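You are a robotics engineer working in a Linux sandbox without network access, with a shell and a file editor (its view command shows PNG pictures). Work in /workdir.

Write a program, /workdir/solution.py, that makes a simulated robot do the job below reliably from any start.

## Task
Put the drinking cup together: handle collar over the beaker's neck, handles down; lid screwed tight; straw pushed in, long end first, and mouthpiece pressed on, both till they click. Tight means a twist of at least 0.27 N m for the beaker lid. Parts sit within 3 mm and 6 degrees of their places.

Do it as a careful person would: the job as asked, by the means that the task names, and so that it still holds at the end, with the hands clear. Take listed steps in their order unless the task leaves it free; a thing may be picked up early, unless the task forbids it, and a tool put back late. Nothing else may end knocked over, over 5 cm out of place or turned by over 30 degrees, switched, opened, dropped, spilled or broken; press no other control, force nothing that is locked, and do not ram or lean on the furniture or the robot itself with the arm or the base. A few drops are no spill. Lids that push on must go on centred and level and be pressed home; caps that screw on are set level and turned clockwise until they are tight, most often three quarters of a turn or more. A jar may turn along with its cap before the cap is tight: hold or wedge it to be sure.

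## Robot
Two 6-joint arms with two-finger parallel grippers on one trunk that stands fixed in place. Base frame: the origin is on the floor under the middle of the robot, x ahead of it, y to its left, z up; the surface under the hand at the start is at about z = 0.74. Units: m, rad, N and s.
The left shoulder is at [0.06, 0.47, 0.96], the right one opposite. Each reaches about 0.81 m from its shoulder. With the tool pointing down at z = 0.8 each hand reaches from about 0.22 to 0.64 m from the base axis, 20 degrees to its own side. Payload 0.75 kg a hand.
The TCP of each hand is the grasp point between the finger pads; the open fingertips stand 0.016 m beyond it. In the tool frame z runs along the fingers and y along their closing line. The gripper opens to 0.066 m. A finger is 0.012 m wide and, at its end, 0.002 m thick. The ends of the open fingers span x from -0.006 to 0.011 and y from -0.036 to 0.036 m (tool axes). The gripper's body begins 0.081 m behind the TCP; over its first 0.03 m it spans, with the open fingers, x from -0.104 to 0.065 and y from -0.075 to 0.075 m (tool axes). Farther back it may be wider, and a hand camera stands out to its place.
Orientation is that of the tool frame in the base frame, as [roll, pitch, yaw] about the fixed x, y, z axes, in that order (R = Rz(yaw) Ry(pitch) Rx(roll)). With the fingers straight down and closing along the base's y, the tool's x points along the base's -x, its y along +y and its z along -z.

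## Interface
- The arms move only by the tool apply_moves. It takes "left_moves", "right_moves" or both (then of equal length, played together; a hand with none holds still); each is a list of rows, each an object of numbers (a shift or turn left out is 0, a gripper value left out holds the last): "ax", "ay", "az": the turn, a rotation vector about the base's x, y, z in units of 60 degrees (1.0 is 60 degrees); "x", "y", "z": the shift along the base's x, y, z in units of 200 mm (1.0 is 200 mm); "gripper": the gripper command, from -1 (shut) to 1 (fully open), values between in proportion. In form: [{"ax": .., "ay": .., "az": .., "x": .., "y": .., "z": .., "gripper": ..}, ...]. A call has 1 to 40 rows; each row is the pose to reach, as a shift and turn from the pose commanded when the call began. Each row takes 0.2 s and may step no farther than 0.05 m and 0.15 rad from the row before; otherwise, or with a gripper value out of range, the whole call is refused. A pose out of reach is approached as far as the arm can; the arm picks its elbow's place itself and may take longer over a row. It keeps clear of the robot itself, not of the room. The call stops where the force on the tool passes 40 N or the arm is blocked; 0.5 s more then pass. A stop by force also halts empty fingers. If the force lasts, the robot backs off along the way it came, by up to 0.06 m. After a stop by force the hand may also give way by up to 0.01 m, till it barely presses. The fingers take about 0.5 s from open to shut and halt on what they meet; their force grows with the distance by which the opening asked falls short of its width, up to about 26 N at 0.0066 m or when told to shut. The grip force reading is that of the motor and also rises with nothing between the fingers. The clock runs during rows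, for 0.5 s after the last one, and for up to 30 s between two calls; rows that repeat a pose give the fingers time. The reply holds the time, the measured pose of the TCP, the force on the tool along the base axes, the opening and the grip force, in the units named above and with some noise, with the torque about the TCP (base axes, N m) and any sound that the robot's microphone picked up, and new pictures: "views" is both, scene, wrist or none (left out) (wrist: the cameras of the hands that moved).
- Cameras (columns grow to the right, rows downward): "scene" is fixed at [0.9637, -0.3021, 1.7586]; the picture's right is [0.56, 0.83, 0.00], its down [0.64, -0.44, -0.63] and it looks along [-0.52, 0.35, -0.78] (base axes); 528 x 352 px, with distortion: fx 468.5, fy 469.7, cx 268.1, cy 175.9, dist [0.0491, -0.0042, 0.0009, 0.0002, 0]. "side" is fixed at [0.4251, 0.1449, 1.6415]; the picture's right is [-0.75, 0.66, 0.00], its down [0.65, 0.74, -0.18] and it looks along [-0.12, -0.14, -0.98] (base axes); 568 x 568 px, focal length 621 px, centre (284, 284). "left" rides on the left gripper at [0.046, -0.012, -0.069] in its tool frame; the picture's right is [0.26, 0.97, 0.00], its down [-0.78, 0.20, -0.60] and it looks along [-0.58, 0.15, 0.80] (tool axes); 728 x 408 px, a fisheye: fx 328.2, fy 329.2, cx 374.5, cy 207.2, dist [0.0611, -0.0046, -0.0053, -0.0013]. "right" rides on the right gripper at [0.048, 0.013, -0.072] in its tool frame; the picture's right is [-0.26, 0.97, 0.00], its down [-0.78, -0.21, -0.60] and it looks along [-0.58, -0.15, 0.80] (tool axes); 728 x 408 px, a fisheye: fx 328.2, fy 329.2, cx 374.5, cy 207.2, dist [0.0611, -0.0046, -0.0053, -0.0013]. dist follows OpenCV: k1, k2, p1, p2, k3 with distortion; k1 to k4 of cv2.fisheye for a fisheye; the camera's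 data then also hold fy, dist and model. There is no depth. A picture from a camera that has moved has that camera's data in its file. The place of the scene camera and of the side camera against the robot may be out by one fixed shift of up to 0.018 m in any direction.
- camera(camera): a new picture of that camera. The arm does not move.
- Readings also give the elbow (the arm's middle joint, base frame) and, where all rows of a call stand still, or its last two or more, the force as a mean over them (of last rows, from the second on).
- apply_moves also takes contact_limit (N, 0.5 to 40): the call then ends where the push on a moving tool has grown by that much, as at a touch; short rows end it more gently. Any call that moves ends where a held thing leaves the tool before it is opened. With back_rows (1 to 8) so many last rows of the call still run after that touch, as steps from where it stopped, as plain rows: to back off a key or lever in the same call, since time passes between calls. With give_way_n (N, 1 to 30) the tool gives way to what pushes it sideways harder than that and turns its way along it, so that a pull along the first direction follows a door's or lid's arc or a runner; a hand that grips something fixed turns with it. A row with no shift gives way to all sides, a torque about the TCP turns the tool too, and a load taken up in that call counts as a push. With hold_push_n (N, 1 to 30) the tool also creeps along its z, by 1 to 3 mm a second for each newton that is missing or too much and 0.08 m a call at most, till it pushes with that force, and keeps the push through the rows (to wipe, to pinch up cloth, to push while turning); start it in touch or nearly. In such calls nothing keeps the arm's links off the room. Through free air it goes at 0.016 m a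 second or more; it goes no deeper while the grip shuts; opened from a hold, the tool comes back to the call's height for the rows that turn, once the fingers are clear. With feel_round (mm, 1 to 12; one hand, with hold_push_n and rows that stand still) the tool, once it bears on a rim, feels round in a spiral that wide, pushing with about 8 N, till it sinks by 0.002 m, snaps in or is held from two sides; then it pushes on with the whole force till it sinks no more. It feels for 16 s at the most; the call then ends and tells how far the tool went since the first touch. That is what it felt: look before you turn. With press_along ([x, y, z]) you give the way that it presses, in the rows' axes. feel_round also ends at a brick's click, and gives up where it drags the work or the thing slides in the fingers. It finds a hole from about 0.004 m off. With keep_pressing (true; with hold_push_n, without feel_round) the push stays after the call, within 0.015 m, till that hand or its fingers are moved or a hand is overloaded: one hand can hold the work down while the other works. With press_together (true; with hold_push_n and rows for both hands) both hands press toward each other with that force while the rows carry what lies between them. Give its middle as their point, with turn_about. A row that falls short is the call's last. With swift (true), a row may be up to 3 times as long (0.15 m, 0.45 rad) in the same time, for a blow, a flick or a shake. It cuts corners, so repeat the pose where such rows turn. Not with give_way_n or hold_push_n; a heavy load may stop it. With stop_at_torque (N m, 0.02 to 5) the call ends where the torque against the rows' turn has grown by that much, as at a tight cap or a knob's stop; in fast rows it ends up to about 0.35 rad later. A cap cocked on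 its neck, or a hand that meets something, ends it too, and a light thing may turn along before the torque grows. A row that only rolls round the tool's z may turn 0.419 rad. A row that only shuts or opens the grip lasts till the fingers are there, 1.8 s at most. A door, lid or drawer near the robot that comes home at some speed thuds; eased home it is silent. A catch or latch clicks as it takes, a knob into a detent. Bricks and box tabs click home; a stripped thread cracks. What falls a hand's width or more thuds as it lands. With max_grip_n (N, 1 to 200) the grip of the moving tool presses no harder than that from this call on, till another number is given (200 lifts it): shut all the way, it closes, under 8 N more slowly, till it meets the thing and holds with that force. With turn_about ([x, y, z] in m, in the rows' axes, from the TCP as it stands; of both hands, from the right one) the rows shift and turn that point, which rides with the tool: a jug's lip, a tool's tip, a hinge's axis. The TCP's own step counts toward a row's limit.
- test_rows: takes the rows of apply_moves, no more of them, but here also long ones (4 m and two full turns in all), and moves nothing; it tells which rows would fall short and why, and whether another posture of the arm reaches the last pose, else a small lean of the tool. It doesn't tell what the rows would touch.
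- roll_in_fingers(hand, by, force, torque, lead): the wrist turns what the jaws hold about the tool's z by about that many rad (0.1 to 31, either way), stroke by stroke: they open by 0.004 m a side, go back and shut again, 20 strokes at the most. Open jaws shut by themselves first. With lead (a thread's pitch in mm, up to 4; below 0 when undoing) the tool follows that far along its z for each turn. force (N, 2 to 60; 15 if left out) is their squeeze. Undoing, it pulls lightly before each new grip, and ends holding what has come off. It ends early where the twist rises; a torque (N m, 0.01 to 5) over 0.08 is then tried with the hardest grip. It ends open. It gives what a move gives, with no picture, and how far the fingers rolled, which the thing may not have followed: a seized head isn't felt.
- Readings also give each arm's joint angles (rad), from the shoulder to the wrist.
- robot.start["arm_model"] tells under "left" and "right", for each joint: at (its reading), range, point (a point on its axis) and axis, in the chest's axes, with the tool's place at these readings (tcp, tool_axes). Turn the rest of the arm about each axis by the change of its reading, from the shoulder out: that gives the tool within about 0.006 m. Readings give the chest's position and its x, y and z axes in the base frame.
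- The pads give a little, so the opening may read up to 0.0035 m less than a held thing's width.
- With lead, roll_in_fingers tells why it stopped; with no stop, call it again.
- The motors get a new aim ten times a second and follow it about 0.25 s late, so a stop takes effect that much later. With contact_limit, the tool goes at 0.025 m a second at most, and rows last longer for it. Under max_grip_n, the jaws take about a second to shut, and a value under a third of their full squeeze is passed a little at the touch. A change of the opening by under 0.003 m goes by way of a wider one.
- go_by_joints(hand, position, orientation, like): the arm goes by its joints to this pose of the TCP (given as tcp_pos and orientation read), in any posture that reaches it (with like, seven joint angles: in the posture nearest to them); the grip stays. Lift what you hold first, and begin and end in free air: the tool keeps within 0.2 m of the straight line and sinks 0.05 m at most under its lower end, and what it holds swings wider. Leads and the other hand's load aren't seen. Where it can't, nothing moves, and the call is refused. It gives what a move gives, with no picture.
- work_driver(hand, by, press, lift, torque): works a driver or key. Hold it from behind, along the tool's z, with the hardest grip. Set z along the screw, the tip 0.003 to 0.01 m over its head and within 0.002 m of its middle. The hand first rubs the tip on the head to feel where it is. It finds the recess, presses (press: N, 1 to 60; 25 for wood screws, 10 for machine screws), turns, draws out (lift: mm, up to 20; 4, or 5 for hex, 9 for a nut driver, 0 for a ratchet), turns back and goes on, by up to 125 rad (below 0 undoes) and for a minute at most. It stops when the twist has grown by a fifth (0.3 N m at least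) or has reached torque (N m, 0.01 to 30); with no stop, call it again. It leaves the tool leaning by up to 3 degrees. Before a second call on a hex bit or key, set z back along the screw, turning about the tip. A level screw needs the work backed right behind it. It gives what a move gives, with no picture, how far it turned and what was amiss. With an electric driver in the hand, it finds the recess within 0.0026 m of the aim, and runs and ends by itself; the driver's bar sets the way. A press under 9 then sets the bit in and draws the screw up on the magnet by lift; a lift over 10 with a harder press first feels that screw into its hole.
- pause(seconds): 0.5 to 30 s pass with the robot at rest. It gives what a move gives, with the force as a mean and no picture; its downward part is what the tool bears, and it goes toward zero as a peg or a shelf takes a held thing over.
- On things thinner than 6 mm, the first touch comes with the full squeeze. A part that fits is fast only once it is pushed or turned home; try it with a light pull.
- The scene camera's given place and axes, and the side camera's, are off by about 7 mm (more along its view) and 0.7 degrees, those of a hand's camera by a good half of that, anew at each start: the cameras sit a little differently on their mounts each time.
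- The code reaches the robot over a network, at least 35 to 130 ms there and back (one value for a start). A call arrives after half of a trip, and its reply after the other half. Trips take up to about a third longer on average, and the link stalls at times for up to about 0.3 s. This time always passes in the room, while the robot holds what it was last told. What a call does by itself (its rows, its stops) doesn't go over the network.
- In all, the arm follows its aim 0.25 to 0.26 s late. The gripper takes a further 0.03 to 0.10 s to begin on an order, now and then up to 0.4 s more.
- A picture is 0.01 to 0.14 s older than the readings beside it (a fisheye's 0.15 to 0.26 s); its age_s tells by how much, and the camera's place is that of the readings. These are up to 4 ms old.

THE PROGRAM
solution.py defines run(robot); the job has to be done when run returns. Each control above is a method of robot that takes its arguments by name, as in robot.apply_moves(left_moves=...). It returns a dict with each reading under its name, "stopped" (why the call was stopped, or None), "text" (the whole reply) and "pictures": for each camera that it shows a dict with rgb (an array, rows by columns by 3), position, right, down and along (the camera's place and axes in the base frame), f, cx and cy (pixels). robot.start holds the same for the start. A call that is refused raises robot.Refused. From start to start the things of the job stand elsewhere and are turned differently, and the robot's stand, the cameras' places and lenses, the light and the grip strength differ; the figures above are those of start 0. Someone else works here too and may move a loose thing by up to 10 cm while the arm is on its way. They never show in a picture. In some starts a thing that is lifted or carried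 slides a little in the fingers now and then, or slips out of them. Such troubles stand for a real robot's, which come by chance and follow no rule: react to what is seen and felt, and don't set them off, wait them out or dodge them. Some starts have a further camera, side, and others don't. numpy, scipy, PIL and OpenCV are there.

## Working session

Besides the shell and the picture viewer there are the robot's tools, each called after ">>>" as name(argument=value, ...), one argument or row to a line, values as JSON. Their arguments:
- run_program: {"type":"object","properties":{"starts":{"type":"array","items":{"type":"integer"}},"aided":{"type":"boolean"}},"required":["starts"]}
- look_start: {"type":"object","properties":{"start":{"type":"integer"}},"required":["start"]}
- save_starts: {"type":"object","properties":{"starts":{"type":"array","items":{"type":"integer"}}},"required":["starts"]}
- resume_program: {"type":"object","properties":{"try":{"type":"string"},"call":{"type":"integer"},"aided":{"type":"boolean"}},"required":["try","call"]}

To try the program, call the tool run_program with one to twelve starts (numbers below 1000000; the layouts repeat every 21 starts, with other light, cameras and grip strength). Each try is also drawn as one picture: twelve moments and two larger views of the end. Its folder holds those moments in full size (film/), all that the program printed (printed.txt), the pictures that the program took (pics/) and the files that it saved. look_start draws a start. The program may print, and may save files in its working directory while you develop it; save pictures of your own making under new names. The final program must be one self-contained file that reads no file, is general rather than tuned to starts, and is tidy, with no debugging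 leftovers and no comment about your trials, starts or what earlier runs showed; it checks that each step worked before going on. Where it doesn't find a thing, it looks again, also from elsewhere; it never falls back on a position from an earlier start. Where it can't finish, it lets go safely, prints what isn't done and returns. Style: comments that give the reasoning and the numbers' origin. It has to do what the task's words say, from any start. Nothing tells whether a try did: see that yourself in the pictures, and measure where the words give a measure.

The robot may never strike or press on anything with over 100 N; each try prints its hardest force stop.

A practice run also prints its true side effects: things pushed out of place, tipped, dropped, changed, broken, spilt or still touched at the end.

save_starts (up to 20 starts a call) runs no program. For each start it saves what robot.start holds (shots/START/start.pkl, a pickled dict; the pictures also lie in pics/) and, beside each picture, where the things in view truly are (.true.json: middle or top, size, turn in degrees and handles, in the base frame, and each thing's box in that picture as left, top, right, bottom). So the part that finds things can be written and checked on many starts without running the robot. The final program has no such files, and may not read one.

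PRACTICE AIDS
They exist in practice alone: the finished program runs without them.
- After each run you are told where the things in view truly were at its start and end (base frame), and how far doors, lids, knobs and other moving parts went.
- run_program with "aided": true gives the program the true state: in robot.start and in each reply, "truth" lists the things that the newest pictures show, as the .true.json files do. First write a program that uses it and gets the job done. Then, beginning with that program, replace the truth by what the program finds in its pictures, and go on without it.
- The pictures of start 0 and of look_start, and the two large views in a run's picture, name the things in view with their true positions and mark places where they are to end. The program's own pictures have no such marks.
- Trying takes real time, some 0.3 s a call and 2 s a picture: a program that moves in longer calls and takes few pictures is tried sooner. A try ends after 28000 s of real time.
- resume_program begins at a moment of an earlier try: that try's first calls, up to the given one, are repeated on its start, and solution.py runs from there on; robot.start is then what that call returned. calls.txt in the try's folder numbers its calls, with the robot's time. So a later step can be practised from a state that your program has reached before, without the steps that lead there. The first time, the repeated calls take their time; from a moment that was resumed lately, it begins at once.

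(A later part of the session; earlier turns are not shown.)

```bash
cd /workdir && cat src/50_world.py src/55_clutter.py
```

```text
# ---------------------------------------------------------------------------------------------
# What is known of the room
# ---------------------------------------------------------------------------------------------

def root(covariance):
    values, vectors = np.linalg.eigh(covariance)
    return vectors * np.sqrt(np.maximum(values, 0))


def box(x, y, z):
    return bar(list(itertools.product(x, y)), 2, *z)


# The hand behind its fingers (tool axes, mm): rail, bracket, camera and wrist.
HAND_BOXES = (((-45, 35), (-75, 75), (-125, -66)), ((-108, -40), (-28, 28), (-130, -78)),
              ((30, 66), (-30, 30), (-110, -60)), ((-35, 35), (-35, 35), (-230, -125)))
HAND_SHAPE = [piece for limits in HAND_BOXES for piece in box(*limits)]


class World:
    """One Kalman filter over both arms' errors and all things' poses.

    Each picture ties a hand to the things that it shows, and the things stand on a level table
    of known height. So the arms calibrate themselves as they look, and both come to agree on
    where things are."""

    def __init__(self, robot):
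        self.robot = robot
        self.arms = {name: Arm(robot, name) for name in ("left", "right")}
        self.poses, self.parents = {}, {}  # A thing rides on the table (None), a hand or a thing.
        self.seen = set()  # In the last look.
        self.missing = set(SHAPES) - set(IN_HOLDER)  # Not found yet, or not where they should be.
        sizes = {**dict.fromkeys(self.arms, len(ARM_ERRORS)), **dict.fromkeys(SHAPES, 6)}
        ends = np.cumsum(list(sizes.values()))
        self.blocks = {name: slice(end - size, end) for (name, size), end in zip(sizes.items(), ends)}
        self.covariance = np.zeros((ends[-1], ends[-1]))
        for name in self.arms:
            self.covariance[self.blocks[name], self.blocks[name]] = np.diag(ARM_ERRORS ** 2)
        self.clutter = np.empty((0, 3))  # Points on things that have no part in the job.
        self.last_joints = {name: arm.joints for name, arm in self.arms.items()}

    def pose(self, name):
        if name is None:
            return np.eye(4)
        if name in self.arms:
            return self.arms[name].pose()
        return self.pose(self.parents[name]) @ self.poses[name]

    def place(self, name):
        return self.pose(name)[:3, 3]

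    def riders(self, name):
        return [rider for rider, parent in self.parents.items() if parent == name]

    def put(self, name, pose, parent, ways):
        """Forgets a thing's past; it is now at `pose` (base frame) and rides on `parent`."""
        self.poses[name], self.parents[name] = inverse(self.pose(parent)) @ pose, parent
        block = self.blocks[name]
        self.covariance[block] = self.covariance[:, block] = 0
        self.covariance[block, block] = ways @ ways.T
        self.missing.discard(name)

    def loosen(self, name, factor):
        """A thing may have been jolted: by `factor` times what it drifts between two looks."""
        ways = factor * self.drift(name)
        self.covariance[self.blocks[name], self.blocks[name]] += ways @ ways.T

    def drift(self, name):
        if self.parents[name] is None:
            return on_table(0.6 * MM, 0.6 * DEG)
        if self.parents[name] in self.arms:  # It turns about the pads, most easily round their line.
            return spread([0.4 * MM, 0.2 * MM, 0.4 * MM], [0.3 * DEG, 0.7 * DEG, 0.3 * DEG],
                          lever=10 * MM * EZ - self.poses[name][:3, 3])
        return spread(0.15 * MM, [0.3 * DEG, 0.3 * DEG, 1.5 * DEG])

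    def lose(self, name):
        """A thing has left the hand and lies somewhere under where it was."""
        self.put(name, resting(name, middle_of(name, self.pose(name))), None, on_table(10 * MM, 5 * DEG))
        self.missing.add(name)

    def note_drops(self):
        """Jaws that have shut on nothing have lost their load."""
        for arm in self.arms.values():
            for name in self.riders(arm.name):
                if arm.gap < 3 * MM:
                    self.lose(name)

    def picture(self, arm, data=None):
        data = data or self.robot.camera(camera=arm.name)["pictures"][arm.name]
        blinds = finger_shape(arm.gap)
        for other in self.arms.values():
            if other is not arm:
                relative = inverse(arm.pose()) @ other.pose()
                blinds += [carry(relative, piece) for piece in finger_shape(other.gap) + HAND_SHAPE]
        return Picture(data, None, arm.mount, arm.grey, blinds)

    def fit(self, pictures, names):
        """Fits the named things in the pictures (by hand). Returns the guesses, and how their
        unknowns bear on the filter's state."""
        count = len(self.covariance)
        drifts = np.zeros((count, count))
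        for name in self.poses:
            drifts[self.blocks[name], self.blocks[name]] = self.drift(name)
        ways = np.c_[root(self.covariance), drifts]
        unknowns = Unknowns(2 * count, [slice(count + self.blocks[name].start, count + self.blocks[name].stop)
                                        for name in self.poses])
        guesses = {name: Guess(arm.pose(), arm.error_effects() @ ways[self.blocks[name]], unknowns)
                   for name, arm in self.arms.items()}
        guesses.update({name: Guess(pose, ways[self.blocks[name]], unknowns, name=name)
                        for name, pose in self.poses.items()})
        for name, parent in self.parents.items():
            guesses[name].parent = guesses.get(parent)
        for name, picture in pictures.items():
            picture.carrier = guesses[name]
        shown = [guesses[name] for name in names]
        fit_edges(pictures.values(), shown)
        if any(g.expected >= 20 and g.share() < 0.75 for g in shown):
            # Something is farther off than edges reach: go by the patches of colour first.
            plain = unknowns.values, sum(g.support for g in shown)
            unknowns.values = np.zeros(2 * count)
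            fit_blobs(pictures.values(), shown, 50)
            fit_edges(pictures.values(), shown, (14, 9, 9, 5, 3, 2))
            if sum(g.support for g in shown) < plain[1]:
                unknowns.values = plain[0]
                fit_edges(pictures.values(), shown, (5, 3, 2))
        return guesses, ways, unknowns

    def look(self, *arms, data=None):
        """Takes a picture with each of these hands and brings all that they show up to date."""
        for name, arm in self.arms.items():
            # Play and bending change the errors a little with every move.
            travel = min(norm(arm.joints - self.last_joints[name]), 1.0)
            joints = np.arange(6) + self.blocks[name].start
            self.covariance[joints, joints] += 0.0004 ** 2 + 0.002 ** 2 * travel
            self.last_joints[name] = arm.joints
        self.note_drops()
        pictures = {arm.name: self.picture(arm, data and data[arm.name]) for arm in arms}
        names, searched = set(self.poses), set()
        while True:
            guesses, ways, unknowns = self.fit(pictures, sorted(names))
            wrong = [name for name in names if guesses[name].expected >= 12 and guesses[name].share() < 0.55]
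            if wrong:
                # One misplaced thing drags the fit of the others, so drop the worst and fit again.
                worst = min(wrong, key=lambda name: guesses[name].share())
                names.remove(worst)
                vouched_for = any(guesses[rider].support >= 30 and guesses[rider].share() > 0.55
                                  for rider in self.riders(worst))
                if guesses[worst].expected >= 30 and not vouched_for:
                    self.missing.add(worst)
                continue
            sought = [name for name in SHAPES if name in self.missing - searched]
            searched.update(sought)
            # Finding a thing also finds what rides on it.
            found = [name for name in sought if name in self.missing and self.refind(name, pictures)]
            if not found:
                break
            names.update(found, *map(self.riders, found))
        self.covariance = ways @ unknowns.covariance @ ways.T
        for name, arm in self.arms.items():
            arm.errors = arm.errors + ways[self.blocks[name]] @ unknowns.values
        for name in self.poses:
            self.poses[name] = guesses[name].pose()
        self.seen = {name for name in names if guesses[name].support >= 15}
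        if self.parents.get("lid") == "beaker" and {"collar", "lid"} <= self.seen:
            self.seen.add("beaker")  # From above, they hide it.
        self.missing -= self.seen
        return pictures, guesses

    def likely_poses(self, name):
        """Where a missing thing may be other than on the table, as (pose, parent, reach in pixels)."""
        parent = self.parents.get(name)
        if parent in self.arms:  # Turned between the pads.
            hand = self.pose(parent)
            return [(turned(self.pose(name), turn(hand[:3, 1] * angle * DEG), carry(hand, 10 * MM * EZ)), parent, 30)
                    for angle in range(-90, 91, 5)]
        poses = []
        if name in IN_HOLDER and "holder" in self.poses:
            poses.append((self.pose("holder") @ make_pose(IN_HOLDER[name]), "holder", 5))
        if name in SEAT and name in self.poses and "beaker" in self.poses:
            seat = shifted(self.pose("beaker"), SEAT[name] * EZ)
            poses += [(pose, "beaker", 12) for pose in (all_round(seat, 60)[:30] if name == "collar" else [seat])]
        return poses

    def refind(self, name, pictures):
        """Makes a new guess at a missing thing: at a likely place, or else anywhere on the table."""
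        likely = self.likely_poses(name)
        scores = np.zeros(len(likely))
        for picture in pictures.values():
            others = [picture.mask(other) for other in SHAPES if other != name and other != "holder"]
            hidden = np.isfinite(picture.blinds) | np.any(others, axis=0)
            scores = np.maximum(scores, [slide(picture, name, pose, hidden, reach)[1] for pose, _, reach in likely])
        if likely and scores.max() > 0.5:
            pose, parent, _ = likely[scores.argmax()]
            self.put(name, pose, parent, spread(2 * MM, 2 * DEG, lever=middle_of(name, np.eye(4))))
            self.loosen(name, 5)
            return True
        if self.parents.get(name) in self.arms:
            return False  # The jaws are still on it.
        for picture in pictures.values():
            carrier = picture.carrier
            pose = search(picture, name, root(carrier.ways @ carrier.unknowns.covariance @ carrier.ways.T))
            if pose is not None and name == "holder":
                pose = self.orient_holder(picture, pose)
            if pose is not None:
                self.put(name, pose, None, on_table(20 * MM, 6 * DEG))
                for part, spot in IN_HOLDER.items():
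                    if name == "holder" and self.parents.get(part, name) == name:
                        self.put(part, pose @ make_pose(spot), name, spread([0.6 * MM, 0.6 * MM, 0.3 * MM], 1.5 * DEG))
                self.missing -= set(self.riders(name))
                return True
        return False

    def block_out(self, picture, names):
        """Has a picture treat these things as it treats the fingers: as hiding what is behind them."""
        drawn = [picture.draw(SHAPES[name], picture.seen_from(self.pose(name))) for name in names]
        picture.blinds = np.min(drawn + [picture.blinds], axis=0)

    def locate(self, name, pictures, place):
        """Finds a thing that may have fallen any way, even onto another, in pictures from several sides."""
        for picture in pictures:
            self.block_out(picture, set(self.poses) - self.missing - {name, *self.riders(name)})

        def tried(pose, doubt):
            ways = any_way(name, pose, doubt * MM, doubt * DEG)
            merit, pose = trial(pictures, name, pose, ways, spread(1.5 * MM, 0.3 * DEG))
            if merit and name == "lid":
                merit += np.mean([hole_contrast(picture, pose) for picture in pictures])
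            return merit, pose

        fits = [(0, None)] + [tried(pose, 10) for pose in free_poses(pictures, name, place)]
        merit, pose = max(fits, key=lambda item: item[0])
        # A pose that it was likely to take anyway stands unless another fits clearly better.
        if name not in self.missing and tried(self.pose(name), 1)[0] >= merit - 0.1:
            return
        if merit and name == "beaker" and lean(pose) < 20 * DEG:
            self.put(name, resting(name, middle_of(name, pose)), None, on_table(10 * MM, 5 * DEG))
        elif merit:
            on_cup = name != "beaker" and norm((middle_of(name, pose) - self.place("beaker"))[:2]) < 20 * MM
            parent = "beaker" if on_cup else None
            self.put(name, pose, parent, any_way(name, inverse(self.pose(parent)) @ pose, 4 * MM, 5 * DEG))

    def orient_holder(self, picture, pose):
        """The block looks the same turned half round: what stands in it tells which way it is."""
        parts = [part for part in IN_HOLDER if self.parents.get(part, "holder") == "holder"]
        both = [pose, turned(pose, turn(np.pi * EZ))]
        scores = [sum(slide(picture, part, way @ make_pose(IN_HOLDER[part]), np.isfinite(picture.blinds), 5)[1]
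                      for part in parts) for way in both]
        return both[np.argmax(scores)] if not parts or abs(scores[0] - scores[1]) > 0.25 else None


# ---------------------------------------------------------------------------------------------
# Things that share the table and must not be touched
# ---------------------------------------------------------------------------------------------

# A glass tumbler and a steel mug have no colour of their own. They are known by their round
# edges: (radius, height) in mm, the highest first.
VESSELS = (((38.5, 91), (27, 3)), ((36, 174), (39.5, 148)))
BALL = 31 * MM  # Radius of the pink balls.
CELL = 1.5 * MM
GRID = np.moveaxis(np.mgrid[0.25:0.75:CELL, -0.5:0.5:CELL], 0, -1)


def ring_evidence(picture, radius, height):
    """For a level ring round each point of GRID: how much of it lies along edges, and how much is in view."""
    pixels = picture.pixel(np.insert(GRID, 2, TABLE + height, axis=-1))
    hidden = cv2.dilate(np.isfinite(picture.blinds).astype(np.uint8), np.ones((9, 9)))
    shown = picture.within(pixels, 3) & (sample(hidden, pixels) == 0)
    level = sample(np.log(cv2.GaussianBlur(picture.rgb.mean(2), (0, 0), 0.7) + 10), pixels)
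    slope = (cv2.Scharr(level, -1, 1, 0) + 1j * cv2.Scharr(level, -1, 0, 1)) / 32
    # Squared, an edge from light to dark is the same as one from dark to light.
    edges = shown * gaussian_filter(slope ** 2, 0.8) / (gaussian_filter(abs(slope) ** 2, 0.8) + 0.05 ** 2)
    steps = np.arange(-32, 33) * CELL
    offsets = steps + 1j * steps[:, None]
    ring = np.exp(-((abs(offsets) - radius) / (2.5 * MM)) ** 2)
    ring /= ring.sum()
    radial = ring * np.exp(2j * np.angle(offsets))
    return (cv2.filter2D(edges.real, -1, radial.real) + cv2.filter2D(edges.imag, -1, radial.imag),
            cv2.filter2D(shown.astype(np.float32), -1, ring))


def vessel_scores(pictures, rings):
    found, shown = np.sum([ring_evidence(picture, r * MM, z * MM) for picture in pictures for r, z in rings], axis=0)
    return found / (shown + 0.5 * len(rings))


def find_balls(pictures):
    """The middles of the balls, each from the picture that shows it most fully."""
    sightings = []
    for picture in pictures:
        _, _, stats, centres = cv2.connectedComponentsWithStats(picture.mask("ball").astype(np.uint8))
        for area, centre in zip(stats[1:, cv2.CC_STAT_AREA], centres[1:]):
            middle = picture.point_at_height(centre, TABLE + BALL + 1 * MM)
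            full = np.pi * (picture.focal[0] * BALL / norm(middle - picture.camera()[:3, 3])) ** 2
            if 0.35 < area / full < 1.5 and on_work_area(middle):
                sightings.append((abs(area / full - 1), middle))
    balls = []
    for _, middle in sorted(sightings, key=lambda item: item[0]):
        if all(norm(middle - ball) > 1.3 * BALL for ball in balls):
            balls.append(middle)
    return balls


def find_clutter(world, pictures):
    """Points on the vessels and balls that these pictures show."""
    known = [name for name in world.poses if name not in world.missing]
    for picture in pictures:
        balls = cv2.morphologyEx(picture.mask("ball").astype(np.uint8), cv2.MORPH_OPEN, np.ones((7, 7)))
        picture.blinds = np.where(balls, 0, picture.blinds)
        world.block_out(picture, known)
    free = np.all([norm(GRID - world.place(name)[:2]) > 55 * MM for name in known], axis=0)
    dome = [(BALL / MM * np.sin(a), BALL / MM * np.cos(a)) for a in np.linspace(0.1, 2, 7)]
    clouds = [np.vstack(lathe(dome)) + middle for middle in find_balls(pictures)]
    for rings in VESSELS:
        scores, top = vessel_scores(pictures, rings) * free, rings[0][1] + 1
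        # The table's own mottling stays under 0.15. A close runner-up is kept clear of as well.
        least = max(0.15, 0.8 * scores.max())
        while scores.max() > least:
            place = GRID.reshape(-1, 2)[scores.argmax()]
            clouds.append(np.vstack(lathe([(41, 0), (41, top), (26, top + 1), (11, top + 2)])) + [*place, TABLE])
            scores[norm(GRID - place) < 60 * MM] = 0
    return thinned(np.vstack([world.clutter] + clouds))
```

```bash
cd /workdir && cat src/60_plan.py src/65_hands.py
```

```text
# ---------------------------------------------------------------------------------------------
# Choosing grasps
# ---------------------------------------------------------------------------------------------

@functools.lru_cache
def hand_boxes(gap, stroke=0.0):
    """The hand as boxes (tool axes, mm), with the room that its fingers need to close from `gap` by `stroke`."""
    sections = np.array(FINGER_SECTIONS[::-1])
    cuts = np.array([np.interp([-66, -42, -22, -8, 4, 15.3], sections[:, 0], column) for column in sections.T]).T
    apart = np.array([gap - stroke, gap]) / MM / 2
    return np.array(list(HAND_BOXES) + [(back[1:3], np.sort(side * ([front[3], back[4]] + apart)), (back[0], front[0]))
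                                        for back, front in zip(cuts, cuts[1:]) for side in (1, -1)])


def clearance(pose, gap, points, stroke=0.0):
    """The least distance from a hand at `pose` to these points."""
    low, high = hand_boxes(gap, stroke).T[..., None].astype(np.float32) * MM
    local = np.ascontiguousarray(carry(inverse(pose), points).T, np.float32)[:, None]
    outside = np.maximum(abs(local - (low + high) / 2) - (high - low) / 2, 0)
    return np.sqrt((outside * outside).sum(0).min(initial=1))


BODY_POINTS = np.vstack([lattice(*limits) for limits in HAND_BOXES])
HAND_POINTS = np.vstack([lattice(*limits) for limits in hand_boxes(OPEN)])


class Grasp:
    """A way to hold a thing: `tool` is the tool's pose in the thing's axes.

    The pads close across `width` at `point`, which lies at `pad` in the tool's axes (all mm).
    The fingers lean by `pitch` toward `yaw` (degrees); with no `roll` about them, they close level.
    A grasp that is not `final` serves to bring the thing nearer or turn it over, but not to fit it."""

    def __init__(self, point, pad, width, yaw, pitch, roll=0, final=True):
        rotation = turn(yaw * DEG * EZ) @ turn((np.pi - pitch * DEG) * EY) @ turn(roll * DEG * EZ)
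        self.tool = make_pose((point - rotation @ pad) * MM, rotation)
        self.width = width * MM
        self.opening = min(self.width + 20 * MM, OPEN)
        self.final = final and abs(pitch) <= 90
        # To fit a part, it is best held from above, and so that it lies on the camera's side.
        self.cost = abs(yaw) / 180 + abs(pitch) / 90 if self.final else np.inf

    def way_out(self, tool):
        """The direction in which the open fingers come off the thing: upward past it, or else straight back."""
        return unit(EZ - tool[2, 1] * tool[:3, 1]) if self.final else -tool[:3, 2]

    def room(self, tool, points):
        """How far these points stay from the hand till its pads are 2 mm off the thing."""
        return clearance(tool, self.opening, points, self.opening - self.width - 4 * MM)


ANY_PITCH = range(-165, 181, 15)
GRASPS = {
    "beaker": [Grasp((0, 0, 93), (2, 0, 10), 53, 0, pitch) for pitch in range(0, 61, 15)],
    "collar": [
        # The ring is wider than the jaws open, so the collar is held across a handle ...
        *[Grasp((-49, 0, 56), (2, 0, 6), 22, yaw, pitch) for yaw in (0, 180) for pitch in range(-45, 46, 15)],
        *[Grasp((-61, 0, height), (2, 0, 7), 22, yaw, pitch, final=False)
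          for height in (15, 50) for yaw in (0, 180) for pitch in ANY_PITCH],
        # ... also over its corners, since at full reach the hand can't choose its heading ...
        *[Grasp((-61, 0, 41), (2, 0, 6), 22, yaw, pitch, final=False) for yaw in (-20, 20) for pitch in (45, 52, 60)],
        # ... or with one finger in the ring and one behind a handle, or over the corners of the ring's wall.
        *[Grasp((-45.7, 0, 56), (2, 0, 8), 41, yaw, pitch, final=False) for yaw in (90, -90) for pitch in ANY_PITCH],
        *[Grasp(turn(yaw * DEG * EZ) @ (-30.7, 0, 55.5), (2.5, 0, 7), 13, yaw, pitch, roll, final=False)
          for yaw in (50, 70, 90, 110, 130) for pitch in (50, 60, 120, 130) for roll in (90, -90)]],
    "lid": [Grasp((0, 0, 11 if abs(pitch) < 90 else 8), (1, 0, 8), 61.8, 0, pitch) for pitch in ANY_PITCH],
    "straw": [*[Grasp((0, 0, 119), (2.5, 0, 8), 8, 0, pitch) for pitch in range(-90, 91, 10)],
              *[Grasp((0, 0, height), (2.5, 0, 10), 8, 0, pitch, final=False)
                for height in (30, 70) for pitch in ANY_PITCH]],
    "mouthpiece": [*[Grasp((0, 0, 10), (2.5, 0, 10), 14.8, 0, pitch) for pitch in range(-140, 141, 10)],
                   Grasp((0, 0, 14.5), (2.5, 0, 10), 29, 0, 90, 90, final=False)],
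}
# Leave out those in which the hand would meet the thing elsewhere than at the pads.
GRASPS = {name: [grasp for grasp in grasps if grasp.room(grasp.tool, POINTS[name]) > 0.5 * MM]
          for name, grasps in GRASPS.items()}
BY_THE_LID = [Grasp((0, 0, 96), (1, 0, 8), 61.8, 0, pitch) for pitch in (0, 15, 30)]  # For the closed cup.
# For screwing, the lid's axis is the wrist's, and the fingertips stay 6 mm clear of the collar.
SCREWING = Grasp((0, 0, 13), (0, 0, 8.5), 61.8, 0, 0)
LIFT = 45 * MM  # Takes the fingers off any part, and the straw out of the holder.
AWKWARD = 6  # A plan that costs more has a joint near its end or under a centimetre of room.
BASE_PLATE = lattice((170, 185), (-500, 500), (740, 790))  # Its front edge, with the arms' own margin.

Plan = namedtuple("Plan", "cost arm grasp start goal fitting")


def points_of(world, names):
    return np.vstack([np.empty((0, 3))] + [carry(world.pose(name), CLOUDS[name]) for name in names])


def obstacles(world, *but):
    """Points on all that stands about, except the named things."""
    carried = [part for arm in world.arms for name in world.riders(arm) for part in [name] + world.riders(name)]
    standing = [name for name in world.poses if name not in (*but, *carried, *world.missing)]
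    return np.vstack([BASE_PLATE, world.clutter, points_of(world, standing)])


def tool_for(pose, grasp):
    """The tool's pose on a thing, raised a little if a fingertip would dig into the table."""
    tool = pose @ grasp.tool
    tips = carry(tool, np.array([[-2.3, 0, 15.3], [7.9, 0, 15.3]]) * MM)[:, 2] - abs(tool[2, 1]) * grasp.opening / 2
    return shifted(tool, max(TABLE + 1 * MM - tips.min(), 0) * EZ)


def easiest(arm, grasp, poses, rise, others, support):
    """Of these poses of a thing, the one in which the arm best holds it and lifts it by `rise`.

    The hand is to keep well away from the points `others`, and just clear of those of the `support`."""
    now, options = arm.read_pose[:3, :3], []
    for pose in poses:
        upward = pose[2, :3] @ grasp.tool[:3, :3]
        slant = max(abs(upward[1]) - abs(grasp.tool[2, 1]), 0)
        if slant < 0.6 and upward[2] < 0.1:  # Jaws roughly as level as meant, fingers not pointing up.
            tool = tool_for(pose, grasp)
            # What has failed before is likely to fail again.
            failures = sum(abs(tool - other).max() < 0.3 and norm((tool - other)[:3, 3]) < 15 * MM
                           for other in arm.failed_grasps)
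            options.append((max(arm.strain(tool), arm.strain(shifted(tool, rise * EZ))) + 8 * slant + 2 * abs(upward[1])
                            + 1.5 * (1 + upward[2]) + 0.1 * (3 - (now * tool[:3, :3]).sum()) + 2 * failures, pose, tool))
    best = np.inf, None
    for strain, pose, tool in sorted(options, key=lambda option: option[0]):
        if strain >= best[0]:
            break
        before = shifted(tool, LIFT * grasp.way_out(tool))
        room = carry(tool, BODY_POINTS)[:, 2].min() - TABLE
        if room > 3 * MM and arm.strain(before) < np.inf and grasp.room(shifted(tool, 4 * MM * EZ), support) > 3 * MM:
            room = min(room, *[grasp.room(there, others) for there in (before, tool, shifted(tool, rise * EZ))])
            cost = strain + max(2.5 - room / (10 * MM), 0) ** 2
            if room > 3 * MM and cost < best[0]:
                best = cost, pose
    return best


def screwing_strain(arm, place):
    return arm.strain(arm.down([place[0], place[1], TABLE + ENTRY["lid"] + 10 * MM + LIFT]))


def elbow_room(points, place):
    """How far from `place` the table is free. Tall things count as nearer, since the hand reaches
    out over its load."""
    return (norm(points[:, :2] - place[:2]) - 55 * MM * (points[:, 2] > TABLE + 0.14)).min()


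def free_spots(world, name):
    """Three places on the table, well apart, that have room for a thing and suit both arms."""
    arms, points = world.arms.values(), obstacles(world, name, *world.riders(name))

    def cost(spot):
        farther_reach = max(norm(spot - arm.shoulder[:2]) for arm in arms)
        return (min(screwing_strain(arm, spot) for arm in arms) + 10 * max(farther_reach - 0.57, 0)
                + 2 * norm(spot - world.place(name)[:2]) + (max(0.13 - elbow_room(points, spot), 0) / 0.03) ** 2)

    spots = []
    for spot in sorted(np.mgrid[0.28:0.47:0.02, -0.2:0.21:0.02].reshape(2, -1).T, key=cost):
        if all(norm(spot - other) > 0.09 for other in spots):
            spots.append(spot)
    return spots[:3]


class Planner:
    """Plans the next move of one thing. Costs are arrays with an entry for each (arm, grasp)."""

    def __init__(self, world, name, held=None):
        self.world, self.name = world, name
        grasps = BY_THE_LID if "lid" in world.riders(name) else GRASPS[name]
        self.holds = list(itertools.product(world.arms.values(), grasps))
        self.cup = [part for part in ["beaker"] + world.riders("beaker") if part != name]
        self.held = held
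        if held:  # Then that is the only way to begin.
            self.taking, self.starts = np.r_[np.full(len(self.holds), np.inf), 0], None
            self.holds.append(held)
        else:
            own = KDTree(points_of(world, [name]))
            support = [thing for group in (self.cup, {"holder"} - world.missing) for thing in group
                       if name != "beaker" and own.query(points_of(world, group))[0].min() < 12 * MM]
            self.taking, self.starts = self.rate(look_alikes(name, world.pose(name)), support)

    def others(self, support):
        return obstacles(self.world, self.name, *self.world.riders(self.name), *support)

    def rate(self, poses, support=(), rise=LIFT):
        others = self.others(support)
        others = others[norm(others - poses[0][:3, 3]) < 0.3] if poses else others
        support = points_of(self.world, support)
        costs, poses = zip(*[easiest(arm, grasp, poses, rise, others, support) for arm, grasp in self.holds])
        return np.array(costs), poses

    def roomy(self, poses, support=()):
        tree = KDTree(self.others(support))
        return [pose for pose in poses if tree.query(carry(pose, CLOUDS[self.name]))[0].min() > 12 * MM]

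    def cheapest(self, costs, goals, fitting=False):
        i = (self.taking + costs).argmin()
        return Plan(self.taking[i] + costs[i], *self.holds[i], self.starts and self.starts[i], goals[i], fitting)

    def to_cup(self):
        """Straight to the seat, or if that is awkward, to a stopover from which it is easier."""
        seats = self.roomy(all_round(shifted(self.world.pose("beaker"), SEAT[self.name] * EZ)), self.cup)
        seating, goals = self.rate(seats, self.cup, max(ENTRY[self.name] - SEAT[self.name] + 20 * MM, LIFT))
        seating = seating + [grasp.cost for _, grasp in self.holds]
        direct = self.cheapest(seating, goals, fitting=True)
        if direct.cost < (2 * AWKWARD if self.held else AWKWARD):
            return direct
        return min(direct, self.to_table(seating), key=lambda option: option.cost)

    def to_table(self, seating=0):
        """To a free spot, in the pose from which the thing is best taken on to its seat."""
        stops = []
        for rest in zip(*[all_rests(self.name, spot, 30) for spot in free_spots(self.world, self.name)]):
            stops += [(rank + lean(stop), *self.rate(self.roomy(look_alikes(self.name, stop))))
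                      for rank, turns in enumerate(rest) for stop in turns]
            fees, costs, goals = zip(*stops)
            costs, ahead = np.array(costs), seating
            for _ in range(3):  # Turning a thing right over takes several stopovers.
                onward = (costs + ahead).min(1) + fees
                ahead = np.minimum(seating, (costs + onward[:, None]).min(0) + AWKWARD)
            best = min(map(self.cheapest, costs + onward[:, None], goals), key=lambda option: option.cost)
            if best.cost < 1.5 * AWKWARD:
                break
        return best


# ---------------------------------------------------------------------------------------------
# Moving about, looking and handling
# ---------------------------------------------------------------------------------------------

# Places (x, distance to the hand's own side) that, looked at in turn, cover the work area.
SURVEY = ((0.42, 0.05), (0.55, 0.0), (0.5, 0.28), (0.3, 0.2))


class Hands:
    """What both hands do whatever the part."""

    def __init__(self, robot):
        self.robot = robot
        self.world = World(robot)
        self.arms = list(self.world.arms.values())
        self.grasp = None  # Of the thing that is in a hand.
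        self.surveyed = False

    def other(self, arm):
        return self.arms[1 - self.arms.index(arm)]

    def way(self, arm, target):
        """Poses that lead to the target over all that stands between. A load is carried no higher
        than it has to be, so that it falls little if it slips."""
        world, start, end = self.world, arm.pose(), arm.joints_for(target)
        if end is None:
            raise Setback(f"the {arm.name} hand can't reach that far")
        points = obstacles(world)
        tree = KDTree(points)
        carried = [part for name in world.riders(arm.name) for part in [name] + world.riders(name)]
        load = np.vstack([15 * MM * EZ, carry(inverse(start), points_of(world, carried))])

        def lowest(pose, floor):
            for height in np.arange(floor, max(floor + 0.1, TABLE + 0.4), 15 * MM):
                there = arm.at_height(pose, height)
                near = points[norm(points - there[:3, 3]) < 0.28]
                # The arm strays by a centimetre on its way, and things are known to about another.
                if min(clearance(there, arm.gap, near), tree.query(carry(there, load))[0].min(),
                       carry(there, np.vstack([load, BODY_POINTS]))[:, 2].min() - TABLE) > 25 * MM:
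                    return height
            raise Setback(f"the {arm.name} hand finds no clear way")

        count = int(max(norm((target - start)[:2, 3]) / (25 * MM), abs(end - arm.joints).max() / 0.2)) + 2
        poses = [arm.pose_at(joints) for joints in np.linspace(arm.joints, end, count)]
        floors = np.linspace(start[2, 3], target[2, 3], count)
        needed = maximum_filter([lowest(pose, floors.min() if carried else floor) for pose, floor in zip(poses, floors)], 3)
        heights = np.minimum(np.maximum.accumulate(needed), np.maximum.accumulate(needed[::-1])[::-1])
        return [arm.at_height(*pair) for pair in zip(poses, heights)] + [target]

    def travel(self, arm, target, may_ask=True):
        """Goes to a pose; the other hand makes way if it has to."""
        other = self.other(arm)
        other_hand = carry(other.pose(), HAND_POINTS)
        way = self.way(arm, target)
        swept = way + [shifted(pose, -0.1 * EZ) for pose in way]  # Where its load hangs, or it goes next.
        if may_ask and min(clearance(pose, OPEN, other_hand) for pose in swept) < 35 * MM:
            self.park(other)
        arm.follow(way, 35 * MM)

    def park(self, arm):
        self.travel(arm, arm.down([0.3, -0.3 * arm.side, TABLE + 0.28], 10 * DEG), may_ask=False)

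    def watch(self, arm, point, avoid=(), distance=0.2, tilt=30):
        """Aims a hand's camera at a point, if it can from about that distance and with that lean
        (degrees), and clear of the poses `avoid` that the other hand is going to take."""
        points = np.vstack([obstacles(self.world)] + [carry(pose, HAND_POINTS) for pose in avoid])
        views = []
        for farther, leaning, aside in itertools.product(np.arange(0, 0.22, 0.03), (-15, 0, 15, 30), (0, -25, 25)):
            pose = arm.down(point, leaning * DEG, bearing(point - arm.shoulder) + aside * DEG)
            pose = shifted(pose, point - carry(pose @ arm.mount, (distance + farther) * EZ))
            views.append((arm.strain(pose) + farther / 0.1 + abs(aside) / 100 + abs(leaning - tilt) / 40, pose))
        for cost, pose in sorted(views, key=lambda view: view[0]):
            hand = carry(pose, HAND_POINTS)
            # The robot's trunk and base plate end at about x = 0.17.
            clear_of_robot = (hand[:, 0] > 0.19 - 0.5 * np.maximum(abs(hand[:, 1]) - 0.1, 0)).all()
            if cost < 12 and clear_of_robot and hand[:, 2].min() > TABLE + 0.11 and clearance(pose, OPEN, points) > 0.04:
                self.travel(arm, pose, may_ask=not len(avoid))
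                return True
        return False

    def view(self, arm, place, distance=0.32, tilt=0):
        """Looks down on a place on the table, and on what lies around it."""
        if self.watch(arm, np.array([place[0], place[1], TABLE + distance / 4]), distance=distance, tilt=tilt):
            return self.world.look(arm)[0][arm.name]
        return None

    def calibrate(self, arm):
        """Finds where the hand's camera truly sits, and the colour that grey has in its pictures."""
        first = self.robot.start["pictures"][arm.name]
        axes = Rotation.from_matrix(np.c_[first["right"], first["down"], first["along"]]).as_matrix()
        given = inverse(arm.read_pose) @ make_pose(first["position"], axes)
        shots, gaps = [first], [arm.gap]
        for place in ([0.27, -0.12 * arm.side, TABLE + 0.29], [0.3, -0.25 * arm.side, TABLE + 0.29]):
            arm.swing(arm.down(place, 0, 0.3 * arm.side))
            for opening in (8 * MM, 35 * MM, OPEN):
                arm.jaws(opening)
                shots.append(self.robot.camera(camera=arm.name)["pictures"][arm.name])
                gaps.append(arm.gap)
            arm.grey = np.median(shots[-1]["rgb"][:200, 150:550].reshape(-1, 3), 0)  # Mostly table.
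            arm.mount, share = find_mount([Picture(shot, None, given, arm.grey) for shot in shots], gaps)
            if share > 0.55:  # Otherwise the fingers stood out too little: try another background.
                break
        self.world.look(arm, data={arm.name: shots[-1]})

    def survey(self):
        """Looks over the table with both hands, for the parts and for what stands about."""
        views = [(self.view(arm, (x, -y * arm.side)), arm, arm.joints) for arm in self.arms for x, y in SURVEY[1:3]]
        views = [view for view in views if view[0]]
        for name in ("beaker", "collar", "lid"):  # Left unfound, a round part would pass for a vessel.
            if name in self.world.missing:
                self.find(name)
        for picture, arm, joints in views:  # By now the arms' errors are known better.
            picture.carrier, = independent((arm.pose_at(joints), spread(0, 0), None))
        self.world.clutter = find_clutter(self.world, [view[0] for view in views])
        self.surveyed = True

    def hints(self, name):
        """Places where the fixed cameras show a patch of the thing's colour."""
        for camera in [camera for camera in ("side", "scene") if camera in self.robot.start["pictures"]]:
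            data = self.robot.camera(camera=camera)["pictures"][camera]
            pose = make_pose(data["position"], np.c_[data["right"], data["down"], data["along"]])
            grey = np.median(data["rgb"].reshape(-1, 3), 0)
            yield from patches(Picture(data, *independent((pose, spread(0, 0), None)), np.eye(4), grey), name)[:2]

    def find(self, name):
        """Looks for a missing thing: where it last was, where the fixed cameras suggest, then all over."""
        holding = self.world.arms.get(self.world.parents.get(name))
        if holding:  # The jaws are on it, but how it lies in them isn't known.
            self.watch(self.other(holding), holding.pose()[:3, 3], [holding.pose()])
            self.world.look(*self.arms)
            if name in self.world.missing and self.world.parents[name]:
                self.put_aside(name)
            return
        last = [middle_of(name, self.world.pose(name))] if name in self.world.poses else []
        everywhere = [(x, y * side) for x, y in SURVEY for side in (1, -1)]
        for place in itertools.chain(last, self.hints(name), everywhere):
            self.examine(name, place)
            if name not in self.world.missing:
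                return
        raise Setback(f"the {name} is nowhere to be seen")

    def examine(self, name, place):
        """Looks for a thing near a place from up to three sides, as one picture can't tell how a fallen part lies."""
        world, pictures = self.world, []
        near, far = sorted(self.arms, key=lambda arm: arm.side * place[1] + len(world.riders(arm.name)))
        if world.riders(far.name) or far.side * place[1] > 0.2:
            far = near
        for arm, distance, tilt in ((near, 0.32, 0), (near, 0.22, 30), (far, 0.24, 15)):
            pictures += filter(None, [self.view(arm, place, distance, tilt)])
            if name not in world.missing:
                place = middle_of(name, world.pose(name))
                if name not in SEAT:
                    return
        if len(pictures) > 1 and name != "holder":
            world.locate(name, pictures, place)

    def grip(self, name, arm, grasp, start):
        """Closes the jaws on a thing, looking again and again on the way, as it may be moved."""
        world = self.world
        planned = world.pose(name)
        facing = inverse(planned) @ start
        tool = tool_for(start, grasp)
        out = grasp.way_out(tool)

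        def failure(message):
            world.missing.add(name)  # It is to be looked at afresh.
            arm.failed_grasps.append(tool)
            return Setback(message)

        def target():
            world.look(arm)
            pose = world.pose(name)
            if (name not in world.seen or norm((pose - planned)[:3, 3]) > 25 * MM
                    or norm(difference(planned, pose)[3:]) > 15 * DEG):
                raise failure(f"the {name} isn't where it was")
            return tool_for(pose @ facing, grasp)

        self.travel(arm, shifted(tool, LIFT * out))
        if abs(arm.gap - grasp.opening) > 2 * MM:
            arm.jaws(grasp.opening)
        arm.move(shifted(target(), 25 * MM * out), 8 * MM)
        tool = target()
        arm.settle(shifted(tool, 19 * MM * out), tolerance=min((grasp.opening - grasp.width) / 6, 1.5 * MM))
        if arm.move(tool, 5 * MM) > BLOCKED + 1 * MM:
            raise failure(f"the fingers didn't get round the {name}")
        arm.settle(target(), tolerance=1.2 * MM, tries=3)
        arm.jaws(0)
        # The pads give by up to 3.5 mm; a wider part next to the place aimed at will do as well.
        if not grasp.width - 4.5 * MM < arm.gap < grasp.width + 10 * MM:
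            arm.jaws(grasp.opening)
            raise failure(f"the jaws missed the {name}")
        self.grasp = grasp

    def take(self, name, chosen):
        world, arm = self.world, chosen.arm
        self.grip(name, arm, chosen.grasp, chosen.start)
        pads = 8 * MM * EZ - carry(inverse(arm.pose()), world.place(name))
        world.put(name, world.pose(name), arm.name, spread(1.5 * MM, 2.5 * DEG, lever=pads))
        arm.move(shifted(arm.pose(), (LIFT - 5 * MM) * EZ), 6 * MM)
        self.look_holding(name, arm)

    def look_holding(self, name, *arms):
        hand = self.world.parents[name]
        self.world.look(*arms)
        if name in self.world.missing or self.world.parents[name] != hand:
            self.world.missing.add(name)
            raise Setback(f"the {name} isn't in the fingers as it was")

    def planner(self, name):
        arm = self.world.arms.get(self.world.parents[name])
        if arm is None:
            return Planner(self.world, name)
        grasp = copy.copy(self.grasp)
        grasp.tool = inverse(self.world.poses[name])
        return Planner(self.world, name, (arm, grasp))

    def let_go(self, arm):
        arm.play([arm.slack()])
        arm.jaws(max(self.grasp.opening, min(arm.gap + 15 * MM, OPEN)))
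        out = self.grasp.way_out(arm.pose())
        if out[2] < 0.95:
            arm.move(shifted(arm.pose(), 25 * MM * out), 8 * MM)
        arm.lift(LIFT - 5 * MM)

    def lower(self, arm, depth):
        """Lowers a hand by `depth`, or only till its load stands on something."""
        start = arm.pose()
        for step in np.linspace(0, depth, max(int(depth / (8 * MM)), 0) + 2)[1:]:
            if arm.move(shifted(start, -step * EZ), 3 * MM) > BLOCKED:
                break

    def set_down(self, name, goal):
        """Puts what a hand holds on the table, about as `goal` has it."""
        world, arm = self.world, self.world.arms[self.world.parents[name]]
        self.travel(arm, shifted(goal, 30 * MM * EZ) @ inverse(world.poses[name]))
        for height in (15 * MM, 8 * MM):
            self.look_holding(name, arm)
            arm.settle(shifted(goal, height * EZ) @ inverse(world.poses[name]), tolerance=3 * MM)
        self.lower(arm, 10 * MM)  # A little too deep, to be sure that it stands.
        world.put(name, goal, None, on_table(3 * MM, 3 * DEG))
        self.let_go(arm)
        world.look(arm)

    def put_aside(self, name):
        """Sets a thing down by touch, just as it is held: on a free spot if the hand gets there."""
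        world, arm = self.world, self.world.arms[self.world.parents[name]]
        spots = [shifted(arm.pose(), np.r_[spot - arm.pose()[:2, 3], 0]) for spot in free_spots(world, name)]
        try:
            self.travel(arm, min(spots, key=arm.strain))
        except Setback:
            arm.swing()
        self.lower(arm, carry(arm.pose(), HAND_POINTS)[:, 2].min() - TABLE - 3 * MM)
        world.lose(name)
        self.let_go(arm)
```

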